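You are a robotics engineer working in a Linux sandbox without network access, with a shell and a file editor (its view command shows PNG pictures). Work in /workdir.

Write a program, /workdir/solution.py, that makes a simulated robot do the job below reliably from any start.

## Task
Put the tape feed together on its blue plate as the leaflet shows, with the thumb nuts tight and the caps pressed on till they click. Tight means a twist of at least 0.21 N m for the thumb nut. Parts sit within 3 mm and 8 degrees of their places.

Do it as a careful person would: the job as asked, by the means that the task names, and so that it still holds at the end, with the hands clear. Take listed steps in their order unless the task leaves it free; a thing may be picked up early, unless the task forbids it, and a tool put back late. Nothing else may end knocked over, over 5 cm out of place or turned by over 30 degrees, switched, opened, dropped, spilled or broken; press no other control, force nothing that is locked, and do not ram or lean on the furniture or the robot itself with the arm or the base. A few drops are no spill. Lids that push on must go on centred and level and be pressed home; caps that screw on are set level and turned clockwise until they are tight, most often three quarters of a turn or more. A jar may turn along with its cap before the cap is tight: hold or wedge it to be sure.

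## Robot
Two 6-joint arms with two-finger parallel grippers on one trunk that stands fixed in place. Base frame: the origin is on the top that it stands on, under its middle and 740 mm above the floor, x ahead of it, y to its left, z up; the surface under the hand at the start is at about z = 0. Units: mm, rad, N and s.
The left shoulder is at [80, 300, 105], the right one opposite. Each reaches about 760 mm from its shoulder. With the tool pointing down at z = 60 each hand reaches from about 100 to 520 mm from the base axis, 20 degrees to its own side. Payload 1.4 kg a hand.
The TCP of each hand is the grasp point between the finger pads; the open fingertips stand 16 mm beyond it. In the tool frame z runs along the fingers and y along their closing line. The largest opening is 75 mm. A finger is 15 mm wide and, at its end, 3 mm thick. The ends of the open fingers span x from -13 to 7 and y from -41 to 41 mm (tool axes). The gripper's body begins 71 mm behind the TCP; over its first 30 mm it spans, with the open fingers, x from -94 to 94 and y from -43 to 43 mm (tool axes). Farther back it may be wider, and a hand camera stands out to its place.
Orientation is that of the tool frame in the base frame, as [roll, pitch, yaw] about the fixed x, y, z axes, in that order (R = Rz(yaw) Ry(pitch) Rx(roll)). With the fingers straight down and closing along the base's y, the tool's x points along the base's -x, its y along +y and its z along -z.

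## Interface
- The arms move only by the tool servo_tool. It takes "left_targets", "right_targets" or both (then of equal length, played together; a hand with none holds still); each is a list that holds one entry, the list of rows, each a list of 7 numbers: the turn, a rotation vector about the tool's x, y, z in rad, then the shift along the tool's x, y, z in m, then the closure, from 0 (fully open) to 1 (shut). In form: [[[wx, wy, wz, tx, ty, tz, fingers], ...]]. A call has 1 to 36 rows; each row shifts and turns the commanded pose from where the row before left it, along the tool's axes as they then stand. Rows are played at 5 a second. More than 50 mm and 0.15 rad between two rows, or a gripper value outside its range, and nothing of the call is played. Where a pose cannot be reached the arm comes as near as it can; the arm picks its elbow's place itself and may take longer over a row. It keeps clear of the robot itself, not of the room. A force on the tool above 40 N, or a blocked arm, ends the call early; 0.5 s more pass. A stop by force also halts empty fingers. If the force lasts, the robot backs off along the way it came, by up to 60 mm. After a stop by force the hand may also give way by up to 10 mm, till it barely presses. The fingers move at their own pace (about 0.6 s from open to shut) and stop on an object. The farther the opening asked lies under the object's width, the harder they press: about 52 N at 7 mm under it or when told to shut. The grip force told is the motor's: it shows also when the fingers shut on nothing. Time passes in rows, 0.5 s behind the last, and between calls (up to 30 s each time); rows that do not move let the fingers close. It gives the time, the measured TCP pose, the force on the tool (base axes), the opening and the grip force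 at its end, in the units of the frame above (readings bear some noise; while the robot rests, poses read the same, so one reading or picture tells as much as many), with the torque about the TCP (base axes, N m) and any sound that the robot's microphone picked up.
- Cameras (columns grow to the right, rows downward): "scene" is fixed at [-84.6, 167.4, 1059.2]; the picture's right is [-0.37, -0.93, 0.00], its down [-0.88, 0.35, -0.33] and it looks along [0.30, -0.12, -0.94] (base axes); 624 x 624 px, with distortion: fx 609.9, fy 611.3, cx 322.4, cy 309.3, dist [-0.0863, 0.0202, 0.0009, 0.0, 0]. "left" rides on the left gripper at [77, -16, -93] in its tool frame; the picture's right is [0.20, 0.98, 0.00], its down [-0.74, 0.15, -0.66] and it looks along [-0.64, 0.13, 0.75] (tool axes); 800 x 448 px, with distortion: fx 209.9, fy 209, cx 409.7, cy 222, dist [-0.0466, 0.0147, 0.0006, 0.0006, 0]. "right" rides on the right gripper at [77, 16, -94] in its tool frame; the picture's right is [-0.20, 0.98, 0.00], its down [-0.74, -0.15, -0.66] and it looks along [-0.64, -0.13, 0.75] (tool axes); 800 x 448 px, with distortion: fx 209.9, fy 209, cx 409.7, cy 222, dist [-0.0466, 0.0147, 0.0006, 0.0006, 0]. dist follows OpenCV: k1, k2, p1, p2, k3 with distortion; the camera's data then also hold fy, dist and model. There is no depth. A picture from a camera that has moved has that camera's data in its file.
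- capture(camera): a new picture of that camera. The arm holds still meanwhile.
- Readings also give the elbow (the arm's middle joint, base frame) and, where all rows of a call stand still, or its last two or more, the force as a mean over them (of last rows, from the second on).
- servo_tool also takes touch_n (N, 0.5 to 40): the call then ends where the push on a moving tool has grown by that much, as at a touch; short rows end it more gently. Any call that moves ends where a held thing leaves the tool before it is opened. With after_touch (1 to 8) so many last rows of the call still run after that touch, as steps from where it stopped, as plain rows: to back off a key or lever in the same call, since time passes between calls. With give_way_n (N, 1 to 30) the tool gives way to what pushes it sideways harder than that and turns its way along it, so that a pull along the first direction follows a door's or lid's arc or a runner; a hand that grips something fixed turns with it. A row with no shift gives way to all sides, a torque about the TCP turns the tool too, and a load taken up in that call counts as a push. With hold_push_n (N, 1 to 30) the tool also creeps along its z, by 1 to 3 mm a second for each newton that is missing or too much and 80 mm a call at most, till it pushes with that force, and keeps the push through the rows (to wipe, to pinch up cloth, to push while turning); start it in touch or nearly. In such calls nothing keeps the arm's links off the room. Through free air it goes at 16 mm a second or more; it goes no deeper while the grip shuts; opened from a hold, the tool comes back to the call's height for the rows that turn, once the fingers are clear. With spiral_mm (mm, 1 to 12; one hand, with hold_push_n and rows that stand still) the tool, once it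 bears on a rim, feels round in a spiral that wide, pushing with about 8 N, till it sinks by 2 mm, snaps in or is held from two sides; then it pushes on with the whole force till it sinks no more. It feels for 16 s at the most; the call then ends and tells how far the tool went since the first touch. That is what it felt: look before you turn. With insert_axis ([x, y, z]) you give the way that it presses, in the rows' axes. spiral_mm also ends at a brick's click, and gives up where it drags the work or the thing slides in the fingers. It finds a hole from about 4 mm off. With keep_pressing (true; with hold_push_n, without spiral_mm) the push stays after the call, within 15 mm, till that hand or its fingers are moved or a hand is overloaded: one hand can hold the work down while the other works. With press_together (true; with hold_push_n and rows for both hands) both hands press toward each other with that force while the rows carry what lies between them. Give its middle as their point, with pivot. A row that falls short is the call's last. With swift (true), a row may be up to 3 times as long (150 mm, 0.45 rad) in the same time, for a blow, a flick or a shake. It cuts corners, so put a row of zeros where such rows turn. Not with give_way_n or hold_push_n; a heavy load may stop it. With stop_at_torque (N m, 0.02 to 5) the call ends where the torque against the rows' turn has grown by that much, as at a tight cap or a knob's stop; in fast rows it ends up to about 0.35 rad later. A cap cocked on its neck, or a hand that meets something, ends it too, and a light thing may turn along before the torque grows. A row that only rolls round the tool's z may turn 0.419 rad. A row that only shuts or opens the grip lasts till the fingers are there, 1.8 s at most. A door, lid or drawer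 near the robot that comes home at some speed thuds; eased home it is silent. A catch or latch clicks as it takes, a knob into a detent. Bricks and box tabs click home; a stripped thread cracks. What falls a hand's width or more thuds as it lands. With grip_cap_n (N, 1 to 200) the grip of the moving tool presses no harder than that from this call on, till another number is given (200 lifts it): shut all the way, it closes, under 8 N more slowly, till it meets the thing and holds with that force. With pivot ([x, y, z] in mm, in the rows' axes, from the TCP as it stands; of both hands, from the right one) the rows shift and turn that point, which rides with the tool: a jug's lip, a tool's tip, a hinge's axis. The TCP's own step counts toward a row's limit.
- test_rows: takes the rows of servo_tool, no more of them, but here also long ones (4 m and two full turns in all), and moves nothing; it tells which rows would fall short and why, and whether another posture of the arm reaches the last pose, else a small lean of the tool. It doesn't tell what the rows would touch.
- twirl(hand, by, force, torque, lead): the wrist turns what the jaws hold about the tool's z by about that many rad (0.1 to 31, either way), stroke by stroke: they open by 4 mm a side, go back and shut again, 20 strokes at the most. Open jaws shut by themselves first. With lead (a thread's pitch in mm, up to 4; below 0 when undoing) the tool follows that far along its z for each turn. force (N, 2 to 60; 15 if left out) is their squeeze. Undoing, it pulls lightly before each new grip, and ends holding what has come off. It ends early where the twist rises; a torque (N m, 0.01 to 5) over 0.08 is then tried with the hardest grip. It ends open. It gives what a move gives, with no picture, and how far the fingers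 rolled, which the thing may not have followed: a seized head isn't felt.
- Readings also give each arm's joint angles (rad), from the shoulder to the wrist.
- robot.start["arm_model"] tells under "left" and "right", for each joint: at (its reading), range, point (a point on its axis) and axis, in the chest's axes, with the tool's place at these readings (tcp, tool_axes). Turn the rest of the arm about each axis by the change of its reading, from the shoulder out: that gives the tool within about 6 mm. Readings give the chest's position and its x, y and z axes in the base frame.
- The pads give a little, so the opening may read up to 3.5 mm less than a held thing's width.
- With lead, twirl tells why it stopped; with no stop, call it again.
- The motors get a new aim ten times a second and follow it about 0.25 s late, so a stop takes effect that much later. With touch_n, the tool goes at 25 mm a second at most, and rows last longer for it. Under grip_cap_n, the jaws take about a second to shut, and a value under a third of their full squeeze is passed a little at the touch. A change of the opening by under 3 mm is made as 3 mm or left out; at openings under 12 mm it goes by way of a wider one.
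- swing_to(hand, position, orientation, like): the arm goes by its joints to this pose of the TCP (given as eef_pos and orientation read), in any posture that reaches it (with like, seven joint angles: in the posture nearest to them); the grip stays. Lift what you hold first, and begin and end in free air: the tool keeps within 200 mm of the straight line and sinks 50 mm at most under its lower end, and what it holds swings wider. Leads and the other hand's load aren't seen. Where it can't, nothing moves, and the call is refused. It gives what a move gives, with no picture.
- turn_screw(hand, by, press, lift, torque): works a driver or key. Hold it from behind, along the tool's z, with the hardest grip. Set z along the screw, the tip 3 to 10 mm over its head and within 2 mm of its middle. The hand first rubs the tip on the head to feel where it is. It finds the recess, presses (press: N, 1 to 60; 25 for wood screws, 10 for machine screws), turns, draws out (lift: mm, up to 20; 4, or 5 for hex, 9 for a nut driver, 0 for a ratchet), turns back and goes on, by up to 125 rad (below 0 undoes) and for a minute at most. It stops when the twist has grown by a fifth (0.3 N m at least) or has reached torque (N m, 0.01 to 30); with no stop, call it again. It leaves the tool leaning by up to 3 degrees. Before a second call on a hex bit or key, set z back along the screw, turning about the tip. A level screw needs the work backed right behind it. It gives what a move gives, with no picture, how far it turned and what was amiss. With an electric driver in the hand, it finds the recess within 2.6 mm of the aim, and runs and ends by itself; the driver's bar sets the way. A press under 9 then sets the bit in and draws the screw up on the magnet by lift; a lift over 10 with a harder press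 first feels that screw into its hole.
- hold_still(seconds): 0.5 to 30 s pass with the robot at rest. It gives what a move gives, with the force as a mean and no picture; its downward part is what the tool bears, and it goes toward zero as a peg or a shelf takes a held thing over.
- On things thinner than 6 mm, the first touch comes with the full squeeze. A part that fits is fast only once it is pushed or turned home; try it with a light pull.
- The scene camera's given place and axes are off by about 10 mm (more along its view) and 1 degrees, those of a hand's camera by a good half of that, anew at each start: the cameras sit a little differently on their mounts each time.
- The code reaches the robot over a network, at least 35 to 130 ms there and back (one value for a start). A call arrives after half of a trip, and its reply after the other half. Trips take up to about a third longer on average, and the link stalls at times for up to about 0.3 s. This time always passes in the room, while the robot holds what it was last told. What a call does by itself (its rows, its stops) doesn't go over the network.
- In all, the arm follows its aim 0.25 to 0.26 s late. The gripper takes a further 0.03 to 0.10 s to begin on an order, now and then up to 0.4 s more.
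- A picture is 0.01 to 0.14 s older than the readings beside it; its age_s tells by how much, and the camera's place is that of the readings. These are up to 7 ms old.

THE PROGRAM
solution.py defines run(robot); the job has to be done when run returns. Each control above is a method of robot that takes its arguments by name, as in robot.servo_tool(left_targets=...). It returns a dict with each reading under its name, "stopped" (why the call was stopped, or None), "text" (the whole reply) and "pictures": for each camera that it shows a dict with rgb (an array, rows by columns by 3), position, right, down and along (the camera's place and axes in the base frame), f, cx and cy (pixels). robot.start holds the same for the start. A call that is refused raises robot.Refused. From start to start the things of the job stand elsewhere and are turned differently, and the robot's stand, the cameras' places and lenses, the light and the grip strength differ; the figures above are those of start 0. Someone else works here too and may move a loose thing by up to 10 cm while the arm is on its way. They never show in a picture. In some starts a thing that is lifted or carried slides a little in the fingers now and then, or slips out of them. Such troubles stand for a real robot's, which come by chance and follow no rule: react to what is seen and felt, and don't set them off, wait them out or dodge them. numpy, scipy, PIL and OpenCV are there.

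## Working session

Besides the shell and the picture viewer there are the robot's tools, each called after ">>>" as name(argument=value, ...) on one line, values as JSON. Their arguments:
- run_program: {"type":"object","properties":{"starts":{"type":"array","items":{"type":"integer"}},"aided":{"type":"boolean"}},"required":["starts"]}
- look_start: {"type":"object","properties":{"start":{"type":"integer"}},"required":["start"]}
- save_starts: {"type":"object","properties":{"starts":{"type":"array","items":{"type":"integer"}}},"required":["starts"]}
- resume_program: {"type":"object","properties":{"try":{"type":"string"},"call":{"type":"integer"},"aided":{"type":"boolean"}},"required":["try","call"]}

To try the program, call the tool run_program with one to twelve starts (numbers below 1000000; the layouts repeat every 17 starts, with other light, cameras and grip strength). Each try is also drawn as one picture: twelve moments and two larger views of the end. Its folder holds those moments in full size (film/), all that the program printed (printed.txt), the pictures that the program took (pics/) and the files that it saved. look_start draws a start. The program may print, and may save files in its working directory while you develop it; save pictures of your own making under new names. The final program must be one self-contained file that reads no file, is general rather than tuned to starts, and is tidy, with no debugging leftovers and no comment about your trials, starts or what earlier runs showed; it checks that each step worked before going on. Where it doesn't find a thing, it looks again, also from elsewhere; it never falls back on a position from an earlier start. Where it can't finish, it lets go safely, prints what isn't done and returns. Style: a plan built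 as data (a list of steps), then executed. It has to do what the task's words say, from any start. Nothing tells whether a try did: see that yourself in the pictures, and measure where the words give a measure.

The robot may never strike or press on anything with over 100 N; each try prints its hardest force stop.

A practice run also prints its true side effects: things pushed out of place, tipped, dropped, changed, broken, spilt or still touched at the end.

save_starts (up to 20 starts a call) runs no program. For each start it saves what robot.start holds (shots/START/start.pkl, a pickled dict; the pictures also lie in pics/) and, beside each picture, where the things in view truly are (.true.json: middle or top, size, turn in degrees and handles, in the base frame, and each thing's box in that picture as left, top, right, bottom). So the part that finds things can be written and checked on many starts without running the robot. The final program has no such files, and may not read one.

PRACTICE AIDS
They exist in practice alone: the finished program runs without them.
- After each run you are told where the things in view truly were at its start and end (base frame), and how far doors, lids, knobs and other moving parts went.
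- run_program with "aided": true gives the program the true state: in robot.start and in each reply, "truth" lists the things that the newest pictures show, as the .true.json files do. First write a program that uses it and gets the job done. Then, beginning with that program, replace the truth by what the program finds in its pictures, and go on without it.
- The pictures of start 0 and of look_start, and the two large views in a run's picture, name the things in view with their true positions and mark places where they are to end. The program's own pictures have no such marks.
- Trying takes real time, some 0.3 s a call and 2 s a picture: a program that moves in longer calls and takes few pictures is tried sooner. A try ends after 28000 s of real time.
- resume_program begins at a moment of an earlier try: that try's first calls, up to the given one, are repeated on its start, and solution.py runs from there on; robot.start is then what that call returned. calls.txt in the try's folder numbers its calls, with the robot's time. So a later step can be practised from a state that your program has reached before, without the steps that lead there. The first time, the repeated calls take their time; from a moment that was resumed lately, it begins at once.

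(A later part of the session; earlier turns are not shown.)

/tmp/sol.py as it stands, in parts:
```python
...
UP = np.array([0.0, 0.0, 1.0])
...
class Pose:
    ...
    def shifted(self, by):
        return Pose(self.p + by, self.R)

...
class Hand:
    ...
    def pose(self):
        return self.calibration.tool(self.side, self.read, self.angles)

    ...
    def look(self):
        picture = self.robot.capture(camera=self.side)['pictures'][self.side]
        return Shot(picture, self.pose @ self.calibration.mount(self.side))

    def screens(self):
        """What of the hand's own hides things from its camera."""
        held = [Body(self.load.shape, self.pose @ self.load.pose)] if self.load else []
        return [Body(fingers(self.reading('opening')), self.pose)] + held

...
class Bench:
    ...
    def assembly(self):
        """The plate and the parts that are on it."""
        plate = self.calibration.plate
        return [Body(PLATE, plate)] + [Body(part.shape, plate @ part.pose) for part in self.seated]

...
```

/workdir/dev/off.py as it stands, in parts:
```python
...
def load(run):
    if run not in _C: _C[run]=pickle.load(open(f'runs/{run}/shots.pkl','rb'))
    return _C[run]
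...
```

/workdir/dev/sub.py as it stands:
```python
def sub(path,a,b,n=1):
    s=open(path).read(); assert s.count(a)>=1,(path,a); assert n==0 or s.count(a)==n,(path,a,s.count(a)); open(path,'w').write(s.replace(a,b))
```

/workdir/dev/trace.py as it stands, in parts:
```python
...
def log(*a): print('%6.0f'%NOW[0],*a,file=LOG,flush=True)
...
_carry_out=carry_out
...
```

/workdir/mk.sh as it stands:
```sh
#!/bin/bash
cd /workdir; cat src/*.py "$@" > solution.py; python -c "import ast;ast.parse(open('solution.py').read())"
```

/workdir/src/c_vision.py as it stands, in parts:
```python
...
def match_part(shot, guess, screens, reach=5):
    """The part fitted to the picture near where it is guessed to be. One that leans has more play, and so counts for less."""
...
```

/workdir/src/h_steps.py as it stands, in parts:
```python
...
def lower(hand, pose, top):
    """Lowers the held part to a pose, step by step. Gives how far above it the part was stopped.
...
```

```bash
cd /workdir && cat src/h_steps.py src/i_run.py
```

```text
# ---------------------------------------------------------------- taking and leaving parts

TOUCH = 5.0
# How far the tool truly stays behind its reading, for each newton that it pushes with.
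GIVE = 0.15


def pick_up(bench, move):
    """Takes a loose part, once a look from close by has shown it where the hand can get at it."""
    hold, hand, kind = move.hold, move.hold.hand, move.hold.kind

    def facing(part):
        yaw = (move.source @ hold.grip.twist.inverse).yaw
        return part.pose.facing(yaw + (0 if kind.round else wrap(part.pose.yaw - yaw, kind.period))) @ hold.grip.twist

    hand.asked = hold.wide
    bench.send(hand, (move.source @ hold.tool).shifted(UP * hold.hover))
    bench.take_in(hand.look(), hand.screens(), 1.5, [move.part])
    part = next((part for part in bench.loose if part.shape is kind and flat_gap(part.pose.p, move.part.pose.p) < 20), None)
    if (part is None or abs(wrap(facing(part).yaw - move.source.yaw)) > 1
            or stance_cost(bench, hold, facing(part), hold.hover - 10, hold.wide, part) == np.inf):
        raise Mishap(f'the {kind.name} is not where it was seen before')
    goal = facing(part) @ hold.tool
    hand.settle(goal.shifted(UP * (kind.height + 8 - hold.grip.tips)), 2.0)
    if not hand.step_to(goal.shifted(UP * 6), speed=60) or hand.push > TOUCH:
        raise Mishap(f'the fingers met something on their way down to the {kind.name}')
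    seen = match_part(hand.look(), part, hand.screens(), 8)
    bench.loose.remove(part)
    if seen.score < 0.15 or flat_gap(seen.pose.p, part.pose.p) > 8:
        raise Mishap(f'the {kind.name} is not between the fingers')
    take_hold(hold, reach_round(hold, facing(seen)))
    hand.rise(hold.hover)
    if not hand.check_load(hand.look()) and move.final:
        raise Mishap(f'the {kind.name} does not sit in the fingers as it should')


def reach_round(hold, pose):
    """Takes the open fingers down round a part. Gives its pose, raised if their tips found the ground higher."""
    hand, goal = hold.hand, pose @ hold.tool
    hand.settle(goal.shifted(UP * 6), 1.5)
    for _ in range(3):
        if not hand.step_to(goal, speed=30) or hand.push > TOUCH:
            return pose.shifted(UP * min(hand.pose.p[2] - goal.p[2] + hold.grip.tips, 3))
        if hand.pose.p[2] < goal.p[2] + 1.2:
            break
    return pose


def take_hold(hold, pose):
    """Shuts the fingers on the part at that pose."""
    hand = hold.hand
    opening = hand.grip(hold.shut)
    play = 8 if hold.kind.upright or pose.leans else 0
    if not -3.4 - play < opening - hold.grip.width < 2.5 + play or hand.reading('gripper_force') < 3:
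        raise Mishap(f'the fingers did not shut on the {hold.kind.name} as they should')
    held = hand.pose.inverse @ pose
    hand.load = Body(hold.kind, Pose(held.p * (1, 0, 1), held.R))


def lower(hand, pose, top):
    """Lowers the held part to a pose, step by step. Gives how far above it the part was stopped.

    Round the height top above that pose, where the part may meet something, short steps keep it true.
    """
    axis, lack = UP if pose.leans else pose.R[:, 2], 0

    def height():
        return axis @ (hand.pose(hand.load.pose.p) - pose.p)

    while lack < 6 and hand.push < 14 and height() > 1:
        before = height()
        stride = 2 if before > top - 2 else min(8, before + 2)
        if not hand.step_to(pose.shifted(axis * (before - stride)) @ hand.load.pose.inverse, speed=25):
            break
        lack = max(0, lack + stride - (before - height()) - 0.5)
    return height()


def let_go(hold, rise):
    """Eases off the push, opens the fingers and takes them up."""
    hand = hold.hand
    hand.load = None
    if hand.push > 2 * TOUCH:
        hand.play([hand.command.shifted(UP * (hand.push - TOUCH) / 3)], speed=40)
    hand.grip(hold.narrow)
    hand.rise(rise)


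def set_down(bench, hold, pose, leeway=7):
    """Leaves the held part on the top, if it touches down within the leeway. One that is left raised drops upright."""
    hand = hold.hand
    bench.send(hand, pose.shifted(UP * hold.hover) @ hand.load.pose.inverse)
    hand.settle(pose.shifted(UP * 12) @ hand.load.pose.inverse, 2.5)
    if lower(hand, pose, 4) > leeway:
        hand.rise(hold.hover)
        raise Mishap(f'something lies where the {hold.kind.name} was to be set down')
    if pose.leans:
        spot = Pose.upright(pose.p * (1, 1, 0), pose.yaw - hold.kind.upright.grips[-1].yaw)
        bench.loose.append(Part(hold.kind.upright, spot, 1.0, 3.0))
    else:
        bench.loose.append(Part(hold.kind, pose, 1.0, 3.0))
    let_go(hold, hold.hover)


def recover(bench, hold, pose):
    """After a mishap with a part at that pose: takes the hand up clear, and sets down what it still holds.

    That goes to a free spot or, failing that, straight down.
    """
    hand = hold.hand
    bench.spurned.append((hand, pose @ hold.tool, 2.0))
    for leeway in (10, 15, 20, 30):
        with suppress(Mishap):
            if not hand.load:
                hand.grip(max(hand.asked, hold.narrow))
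            clear = 88 if is_over(bench.assembly()[0], hand.pose.p, 10) else 54
            hand.rise(clear - hand.pose(hand.points())[:, 2].min())
            if not hand.load:
                return
            held, part = hold.as_held(), hand.pose @ hand.load.pose
            spot = (leeway < 30 and plan_spot(bench, held, held).pose) or Pose.upright(part.p * (1, 1, 0), part.yaw)
            bench.spurned.append((hand, spot @ held.tool, 2.0))
            set_down(bench, held, spot, leeway)
            bench.spurned.pop()
            return
    raise Mishap(f'the {hold.kind.name} could not be set down')


# ---------------------------------------------------------------- putting parts on their posts

# Where the part is aimed at each try, in the tool's x and y from where the camera puts the post.
PROBES = ((0, 0), (0, 0), (1.3, 0), (-1.3, 0), (0, 1.2), (0, -1.2), (2.5, 0), (-2.5, 0), (0, 0), (0, 0))
PITCH, TIGHT = 1.25, 0.42


def thread_on(bench, step, hold):
    """Brings the held part over its post and lowers it; where it catches, it is lifted and aimed anew.

    Gives the pose at which the part is home, as last seen.
    """
    hand, top = hold.hand, step.entry - step.seat
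    pose = at_post(bench, hold.as_held(), step).pose
    if pose is None:
        raise Mishap(f'the {step.kind.name} sits too far askew in the fingers')
    place = bench.calibration.plate.inverse @ pose
    bench.send(hand, pose.shifted(UP * (top + 16)) @ hand.load.pose.inverse)
    for probe in PROBES:
        hand.step_to(pose.shifted(UP * (top + 11)) @ hand.load.pose.inverse, speed=40)
        shot = hand.look()
        if not hand.check_load(shot):
            raise Mishap(f'the {step.kind.name} has shifted in the fingers')
        pose = (bench.fit_plate(hand, shot) or bench.calibration.plate) @ place
        aim = pose.shifted(hand.pose.R[:, :2] @ probe * (1, 1, 0))
        short = lower(hand, aim @ Pose(UP * step.loose), top - step.loose)
        if short < 3:
            return pose
        top = short + step.loose + GIVE * hand.push
        hand.step_to(aim @ Pose(UP * (top + 3)) @ hand.load.pose.inverse, speed=30)
    raise Mishap(f'the {step.kind.name} does not go on')


def leave_loose(bench, hold, pose):
    """Such a part needs no more than to lie in its place."""


def press_home(bench, hold, pose):
    """Presses the cap down till it clicks: from the grip first, then with the shut fingertips on its top."""
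    hand = hold.hand

    def press(tool, force):
        for _ in range(10):
            if 'snap' in hand.heard or hand.push > force:
                break
            if not hand.step_to(Pose(np.r_[tool.p[:2], hand.pose.p[2] - 3], tool.R), speed=15):
                break
        return 'snap' in hand.heard

    if press(pose @ hand.load.pose.inverse, 20):
        return
    let_go(hold, CAP.height + 6)
    tool = (pose @ hold.tool).shifted(UP * (CAP.height + 5 - hold.grip.tips))
    hand.settle(tool.shifted(UP * 3), 2.0)
    hand.grip(0)
    hand.settle(tool)
    if not press(tool, 30):
        raise Mishap('the cap did not click')


def screw_down(bench, hold, pose):
    """Turns the nut clockwise, stroke by stroke, till it is tight."""
    hand = hold.hand
    low, high = stroke_range(bench, hold, pose)
    height, hand.load = (pose.inverse @ hand.pose @ hand.load.pose).p[2] + GIVE * hand.push, None

    def tool(angle, lift=0.0):
        return pose @ Pose.upright(UP * (height + lift), angle) @ hold.tool

    def angle_now():
        return (low + high) / 2 + wrap(hand.pose.yaw - hold.tool.yaw - pose.yaw - (low + high) / 2)

    def sweep(end, lift, stride, **options):
        angles = np.linspace(angle_now(), end, int(abs(end - angle_now()) / stride) + 2)[1:]
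        return hand.play([hand.as_read(tool(angle, lift)) for angle in angles], **options)

    turned = 0.0
    while turned < 75:
        start = angle_now()
        free = sweep(low, -2.0, 0.13, stop_at_torque=0.25)
        if not free and 'torque' not in str(hand.reply['stopped']):
            raise Mishap('the hand lost its hold on the thumb nut')
        if not free and angle_now() > low + 0.3 and tighten(hand, pose):
            return
        turned += max(start - angle_now(), 1.0)
        height = max(0.0, height - PITCH * (start - angle_now()) / (2 * np.pi))
        hand.grip(hold.grip.width + 18)
        hand.trim()
        if not sweep(high, 5.0, 0.26, swift=True, rest=2):
            raise Mishap('the hand was stopped beside the thumb nut')
        hand.settle(tool(high), 2.0, 3)
        hand.trim()
        take_hold(hold, pose)
        hand.load = None
    raise Mishap('the thumb nut does not get tight')


def tighten(hand, pose):
    """Twists the nut on in small steps. Tells whether the twist rose to well over what counts as tight."""
    for _ in range(10):
        if not hand.step_to(pose @ Pose.upright((0, 0, 0), -0.03) @ pose.inverse @ hand.pose, rest=2):
            return False
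        if hand.reading('wrist_torque')[2] > TIGHT:
            return True
    return False


def height_on_post(bench, step, hand, pose):
    """How far above its place a look shows the part on its post, or None."""
    shot, place = hand.look(), bench.calibration.plate.inverse @ pose
    bench.seated.append(Body(step.kind, place))
    plate = bench.fit_plate(hand, shot) or bench.calibration.plate
    bench.seated.pop()
    screens, prior = hand.screens() + bench.assembly(), stiffness([0.5, 0.5, 8], 0.015)
    for up in np.arange(0, step.entry - step.seat, 6):
        fit = best_fit(shot, Body(step.kind, plate @ place.shifted(UP * up)), prior, screens)
        miss = ((plate @ place).inverse @ fit.pose).p
        if fit.support > 0.65 and fit.colour > 0.2 and fit.share > 0.25 and np.hypot(*miss[:2]) < 3:
            return miss[2]
    return None


def inspect(bench, step, hold, pose):
    """Looks for the part on its post, and from both sides too if it is not seen there. Gives its height, or None."""
    hand = hold.hand
    for roll in (0, 0.7, -0.7):
        view = (pose @ Pose.upright(UP * step.rise, roll)) @ hold.tool
        with suppress(Mishap):
            if np.linalg.norm(hand.pose.twist_to(view) / np.repeat([20, 0.3], 3)) > 1:
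                bench.send(hand, view)
            height = height_on_post(bench, step, hand, pose)
            if height is not None:
                return height
    return None


def take_on_post(bench, step, hold, pose, height):
    """Takes hold of a part that sits on its post but is not home, and lowers it."""
    hand, part = hold.hand, pose.shifted(UP * height)
    hand.asked = hold.wide
    bench.send(hand, pose.shifted(UP * step.rise) @ hold.tool)
    hand.settle(part.shifted(UP * (step.kind.height + 6 - hold.grip.tips)) @ hold.tool, 2.0)
    take_hold(hold, reach_round(hold, part))
    if lower(hand, pose @ Pose(UP * step.loose), height) > 3:
        raise Mishap(f'the {step.kind.name} sticks on its post')


# ---------------------------------------------------------------- the plan

@dataclass(frozen=True)
class Step:
    """A part goes on a post of the plate.

    seat is the height of its foot when it is home, entry that of the post's tip, and loose how far above its seat
    it comes to rest before it is fastened.
    """
    kind: Kind
    where: str
    at: tuple
    seat: float
    entry: float
    fasten: callable = leave_loose
    loose: float = 0.0

    @property
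    def place(self):
        return Pose((*self.at, self.seat))

    @property
    def rise(self):
        """How far up from its place the fingers are clear of the part and of its post."""
        return max(self.entry - self.seat + 16, self.kind.height + 6)

    def __str__(self):
        return f'{self.kind.name} on the {self.where}'


PLAN = [
    Step(BUSH, 'far axle', FAR_AXLE, 12, 70.4),
    Step(BUSH, 'near axle', NEAR_AXLE, 12, 70.4),
    Step(WASHER, 'spindle', SPINDLE, 12, 74.9),
    Step(PLATTER, 'spindle', SPINDLE, 20, 74.9),
    Step(PINCH_ROLLER, 'far axle', FAR_AXLE, 22, 70.4),
    Step(DRIVE_ROLLER, 'near axle', NEAR_AXLE, 22, 70.4),
    Step(GUIDE_ROLLER, 'far guide post', FAR_GUIDE, 20, 53.5),
    Step(GUIDE_ROLLER, 'near guide post', NEAR_GUIDE, 20, 53.5),
    Step(REEL, 'platter', SPINDLE, 23, 74.9),
    Step(BRIDGE, 'axles', tuple(np.mean([NEAR_AXLE, FAR_AXLE], axis=0)), 44.4, 70.4),
    Step(KEEPER, 'spindle', SPINDLE, 43, 74.9),
    Step(TAPE_GUIDE, 'pins', tuple(np.mean(PINS, axis=0)), 12, 27),
    Step(CAP, 'far guide post', FAR_GUIDE, 45, 53.5, press_home, 2.5),
    Step(CAP, 'near guide post', NEAR_GUIDE, 45, 53.5, press_home, 2.5),
    Step(NUT, 'spindle', SPINDLE, 58.7, 74.9, screw_down, 8),
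    Step(NUT, 'far axle', FAR_AXLE, 54.6, 70.4, screw_down, 8),
    Step(NUT, 'near axle', NEAR_AXLE, 54.6, 70.4, screw_down, 8),
]


def next_move(bench, step):
    """The next move for a step; a part that is not in sight or in reach is looked for."""
    for score in (SURE, 0.55, 0):
        parts = bench.sightings(step.kind, score)
        for shape in dict.fromkeys(part.shape for part in parts):
            move = allowed_move(bench, step, [part for part in parts if part.shape is shape])
            if move:
                return move
        if score:
            bench.search(step.kind)
    raise Mishap(f'no {step.kind.name} was found within reach')


def fetch(bench, step):
    """Gets the step's part into a hand that can put it on. Gives the move."""
    for _ in range(15):
        move = next_move(bench, step)
        try:
            pick_up(bench, move)
            if move.final:
                return move
            set_down(bench, move.hold, move.target)
        except Mishap as mishap:
            print(f'{step}: {mishap}')
            recover(bench, move.hold, move.source)
            if isinstance(mishap, Slip):
                bench.survey(step.kind)
    raise Mishap(f'the {step.kind.name} could not be picked up')


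def carry_out(bench, step):
    """Does a step, and again or from where it got to, till a look shows the part fastened in its place.

    A look from above tells heights only roughly, so it counts for less once the hand has felt the part home again.
    """
    height = None
    for leeway in (4.5, 6, 7, 7, 7):
        fastened = taken_off = False
        if height is None:
            move = fetch(bench, step)
            hold, pose = move.hold, move.target
        hold.hand.heard = ''
        try:
            if height is None:
                pose = thread_on(bench, step, hold)
            else:
                take_on_post(bench, step, hold, pose, height)
            step.fasten(bench, hold, pose)
            fastened = True
            let_go(hold, step.rise - 2)
        except Mishap as mishap:
            print(f'{step}: {mishap}')
            taken_off = hold.hand.load is not None
            recover(bench, hold, pose)
        height = None if taken_off else inspect(bench, step, hold, pose)
        if height is None and not taken_off:
            bench.survey(step.kind)
        if height is not None and abs(height) < leeway and (fastened or step.fasten is leave_loose):
            bench.tick_off(step.kind, step.place)
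            return
    raise Mishap(f'the {step.kind.name} is not home')


def withdraw(bench):
    """Leaves the hands empty and clear of the work."""
    for hand in bench.out:
        if hand.load:
            height = hand.pose(hand.load.points)[:, 2].min()
            lower(hand, (hand.pose @ hand.load.pose).shifted(-UP * height), height)
            hand.load = None
            hand.grip(hand.reading('opening') + 12)
        hand.rise(88 - hand.pose(hand.points())[:, 2].min())
    bench.park()


def run(robot):
    bench, left = None, list(PLAN)
    try:
        bench = Bench(robot, [step.kind for step in PLAN])
        bench.get_ready()
        while left:
            carry_out(bench, left[0])
            left.pop(0)
        print('The tape feed is put together.')
    except (Mishap, robot.Refused) as trouble:
        print(f'Stopped: {trouble}. Not done: ' + '; '.join(map(str, left)) + '.')
    try:
        if bench:
            withdraw(bench)
    except (Mishap, robot.Refused) as trouble:
        print(f'The hands could not be taken clear: {trouble}.')
```

```bash
cd /workdir && cat dev/sub.py && cat dev/trace.py && python - <<'E'
import sys
sys.path.insert(0,'dev')
from sub import sub
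sub('src/h_steps.py', "seen = match_part(hand.look(), part, hand.screens(), 8)", "seen = match_part(hand.look(), part, hand.screens() + bench.assembly(), 8)")
sub('src/i_run.py', """        if hand.load:
            height = hand.pose(hand.load.points)[:, 2].min()
            lower(hand, (hand.pose @ hand.load.pose).shifted(-UP * height), height)
            hand.load = None
""", """        if hand.load:
            height = hand.pose(hand.load.points)[:, 2].min()
            with suppress(Mishap):
                lower(hand, (hand.pose @ hand.load.pose).shifted(-UP * height), height)
            hand.load = None
""")
sub('src/i_run.py', """    except (Mishap, robot.Refused) as trouble:
        print(f'Stopped""", """    except Exception as trouble:
        print(f'Stopped""")
sub('src/i_run.py', """    except (Mishap, robot.Refused) as trouble:
        print(f'The hands""", """    except Exception as trouble:
        print(f'The hands""")
E
tail -35 src/i_run.py
```

```text
def sub(path,a,b,n=1):
    s=open(path).read(); assert s.count(a)>=1,(path,a); assert n==0 or s.count(a)==n,(path,a,s.count(a)); open(path,'w').write(s.replace(a,b))


# ======== development tracing (not part of the final program)
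import pickle, time, traceback, functools
np.set_printoptions(linewidth=220, suppress=True, precision=1)
LOG=open('log.txt','w'); SHOTS=[]; TAG=['cal']; NOW=[0.0]; BENCH=[None]
def log(*a): print('%6.0f'%NOW[0],*a,file=LOG,flush=True)
def _pk(p): return (p.p,p.R)
def _look(self):
    r=self.robot.capture(camera=self.side); picture=r['pictures'][self.side]
    s=Shot(picture, self.pose @ self.calibration.mount(self.side))
    SHOTS.append(dict(pic=picture,side=self.side,cam=_pk(s.pose),tool=_pk(self.pose),opening=self.reading('opening'),truth=r.get('truth'),tag=TAG[0],t=self.reply['time_s'],
        plate=_pk(self.calibration.plate),load=self.load and (self.load.shape.name,self.load.pose.p,self.load.pose.R),
        read=_pk(self.read),angles=self.angles,reply={k:v for k,v in self.reply.items() if k.startswith(self.side)},
        seated=[(b.shape.name,*_pk(b.pose)) for b in BENCH[0].seated], loose=[(b.shape.name,*_pk(b.pose),b.score) for b in BENCH[0].loose]))
    log('    shot',len(SHOTS)-1,TAG[0])
    return s
Hand.look=_look
KINDS=tuple(dict.fromkeys(s.kind for s in PLAN))
KEYS=('stops so far','time_s','left_','right_','chest ')
_call=Hand.call
VERBOSE=[False]
def _traced_call(self,**a):
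    try: return _call(self,**a)
    finally:
        NOW[0]=self.reply['time_s']
        extra=[l for l in self.reply['text'].split('\n') if not l.startswith(KEYS) and 'joints allow' not in l]
        if extra or self.reply['stopped']: log('    >>',self.reply['stopped'],extra)
        if VERBOSE[0]:
            q=BENCH[0].calibration.plate.inverse@self.pose
            log('      .',len(a[self.side+'_targets'][0]),'p',q.p,'yaw %.2f'%q.yaw,'lag',self.read.p-self.command.p,'F',self.reading('force'),'T',self.reading('wrist_torque'),'op',self.reading('opening'),self.reading('gripper_force'))
Hand.call=_traced_call
def _fmt(x):
    if isinstance(x,Pose): return '%s yaw %.2f'%(x.p,x.yaw)
    if isinstance(x,Move): return 'cost %.1f %s lean %.2f grip(%g,%g%s) from %s score %.2f to %s final %s'%(x.cost,x.hold.hand.side,x.hold.lean,x.hold.grip.width,x.hold.grip.back,',slant'*bool(x.hold.grip.slant)+',skew'*bool(x.hold.grip.skew)+',tight'*(x.hold.grip.spare<20)+',LYING'*bool(x.hold.kind.upright),_fmt(x.source),x.part.score,_fmt(x.target),x.final)
    if isinstance(x,Part): return '%s %s sc %.2f gr %.2f'%(x.shape.name,_fmt(x.pose),x.score,x.grain)
    if isinstance(x,float): return '%.2f'%x
    if isinstance(x,(list,tuple)): return '['+', '.join(_fmt(y) for y in x)+']'
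    return str(x)
def _trace(name,owner=None,verbose=None,tag=False):
    f=getattr(owner,name) if owner else globals()[name]
    @functools.wraps(f)
    def g(*a,**k):
        old,oldtag=VERBOSE[0],TAG[0]
        if verbose is not None: VERBOSE[0]=verbose
        if tag: TAG[0]=TAG[0].split(':')[0]+':'+name
        try:
            r=f(*a,**k); log('  ',name,'->',_fmt(r)); return r
        except Exception as e:
            log('  ',name,'!!',repr(e)); raise
        finally: VERBOSE[0],TAG[0]=old,oldtag
    setattr(owner,name,g) if owner else globals().__setitem__(name,g)
    return f,g
for n in ('allowed_move','stroke_range_',): 
    if n in globals(): _trace(n)
_new=dict([_trace('pick_up',tag=True),_trace('set_down',tag=True),_trace('recover',tag=True,verbose=True),_trace('thread_on',tag=True),_trace('lower'),
  _trace('press_home',tag=True,verbose=True),_trace('screw_down',tag=True,verbose=True),_trace('tighten'),_trace('height_on_post',tag=True),_trace('take_on_post',tag=True,verbose=True),_trace('search',Bench,tag=True),_trace('survey',Bench)])
for s in PLAN:
    if s.fasten in _new: object.__setattr__(s,'fasten',_new[s.fasten])
_take_hold=take_hold
def take_hold(hold,pose):
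    try: _take_hold(hold,pose)
    finally: log('   take_hold off',(pose@hold.tool).inverse(hold.hand.pose.p),'op',hold.hand.reading('opening'),hold.hand.reading('gripper_force'))
_best_fit=best_fit; QUIET=[0]
def best_fit(shot,body,*a,**k):
    f=_best_fit(shot,body,*a,**k)
    if not QUIET[0]: log('      fit',getattr(body.shape,'name','plate'),'sup %.2f col %.2f sh %.2f'%(f.support,f.colour,f.share),'moved',body.pose.twist_to(f.pose)*[1,1,1,57.3,57.3,57.3])
    return f
_take_in=Bench.take_in
def _traced_take_in(self,*a,**k):
    QUIET[0]+=1
    try: r=_take_in(self,*a,**k)
    finally: QUIET[0]-=1
    log('   take_in',' | '.join('%s %.0f,%.0f %.2f'%(p.shape.name,*p.pose.p[:2],p.score) for p in r)); return r
Bench.take_in=_traced_take_in
_get_ready=Bench.get_ready
def _traced_get_ready(self):
    BENCH[0]=self; _get_ready(self)
    log('plate',_fmt(self.calibration.plate),'cal',self.calibration.values*np.r_[[57.3]*10,1,1,1,[57.3]*3,[57.3]*10,1,1,1,[57.3]*3,1,57.3,57.3,1,1,57.3])
    if len(self.fixtures)>3: log('leaflet',_fmt(self.calibration.plate.inverse@self.fixtures[3].pose))
    pickle.dump(dict(leaflet=_pk(self.fixtures[-1].pose),values=self.calibration.values,first=_pk(self.calibration.first_plate),scene_pose=_pk(self.scene.pose),bare=self.bare),open('cal.pkl','wb'))
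Bench.get_ready=_traced_get_ready
_carry_out=carry_out
def carry_out(bench,step):
    TAG[0]='%d'%PLAN.index(step); log('STEP',TAG[0],step); _carry_out(bench,step)
_run=run
def run(robot):
    try: _run(robot)
    except Exception:
        log(traceback.format_exc()); raise
    finally:
        log('END'); pickle.dump(SHOTS,open('shots.pkl','wb'))
_thread_on2=thread_on
def thread_on(bench,step,hold):
    pose=_thread_on2(bench,step,hold); hand=hold.hand
    if BIAS:
        TAG[0]+=':bias'; shot=hand.look(); TAG[0]=TAG[0][:-5]; QUIET[0]+=1
        tool=hand.pose; axes = np.kron(np.eye(2), tool.R); prior = axes @ stiffness([4, 1, 0.05 if step.kind.soft else 3], [0.015, 0.04, 0.03]) @ axes.T
        part=Body(step.kind,tool@hand.load.pose); plate,*parts=bench.assembly()
        f=best_fit(shot,part,prior,hand.screens()[:1],6); g=best_fit(shot,plate,camera_doubt(shot,plate,2.5,0.01),hand.screens()+parts+bench.loose)
        QUIET[0]-=1
        Y=turn(UP*tool.yaw); d=lambda p: ((p.p-g.pose(step.place.p))@Y)
        log('   bias',step.kind.name.replace(' ','_'),hand.side,'%.2f %.2f %.2f'%tuple(d(part.pose)),'refit %.2f %.2f %.2f'%tuple(d(f.pose)),'sup %.2f %.2f'%(f.support,g.support))
    return pose
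BIAS=False
        if height is not None and abs(height) < leeway and (fastened or step.fasten is leave_loose):
            bench.tick_off(step.kind, step.place)
            return
    raise Mishap(f'the {step.kind.name} is not home')


def withdraw(bench):
    """Leaves the hands empty and clear of the work."""
    for hand in bench.out:
        if hand.load:
            height = hand.pose(hand.load.points)[:, 2].min()
            with suppress(Mishap):
                lower(hand, (hand.pose @ hand.load.pose).shifted(-UP * height), height)
            hand.load = None
            hand.grip(hand.reading('opening') + 12)
        hand.rise(88 - hand.pose(hand.points())[:, 2].min())
    bench.park()


def run(robot):
    bench, left = None, list(PLAN)
    try:
        bench = Bench(robot, [step.kind for step in PLAN])
        bench.get_ready()
        while left:
            carry_out(bench, left[0])
            left.pop(0)
        print('The tape feed is put together.')
    except Exception as trouble:
        print(f'Stopped: {trouble}. Not done: ' + '; '.join(map(str, left)) + '.')
    try:
        if bench:
            withdraw(bench)
    except Exception as trouble:
        print(f'The hands could not be taken clear: {trouble}.')
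```

```bash
cd /workdir && python - <<'E'
import sys
sys.path.insert(0,'dev')
from sub import sub
sub('dev/trace.py', "log('STEP',TAG[0],step); _carry_out(bench,step)\n", "log('STEP',TAG[0],step)\n    try: _carry_out(bench,step)\n    except Exception:\n        log(traceback.format_exc()); raise\n")
E
./mk.sh dev/trace.py && cp -r src old/src_run049
```

```text
(no output)
```

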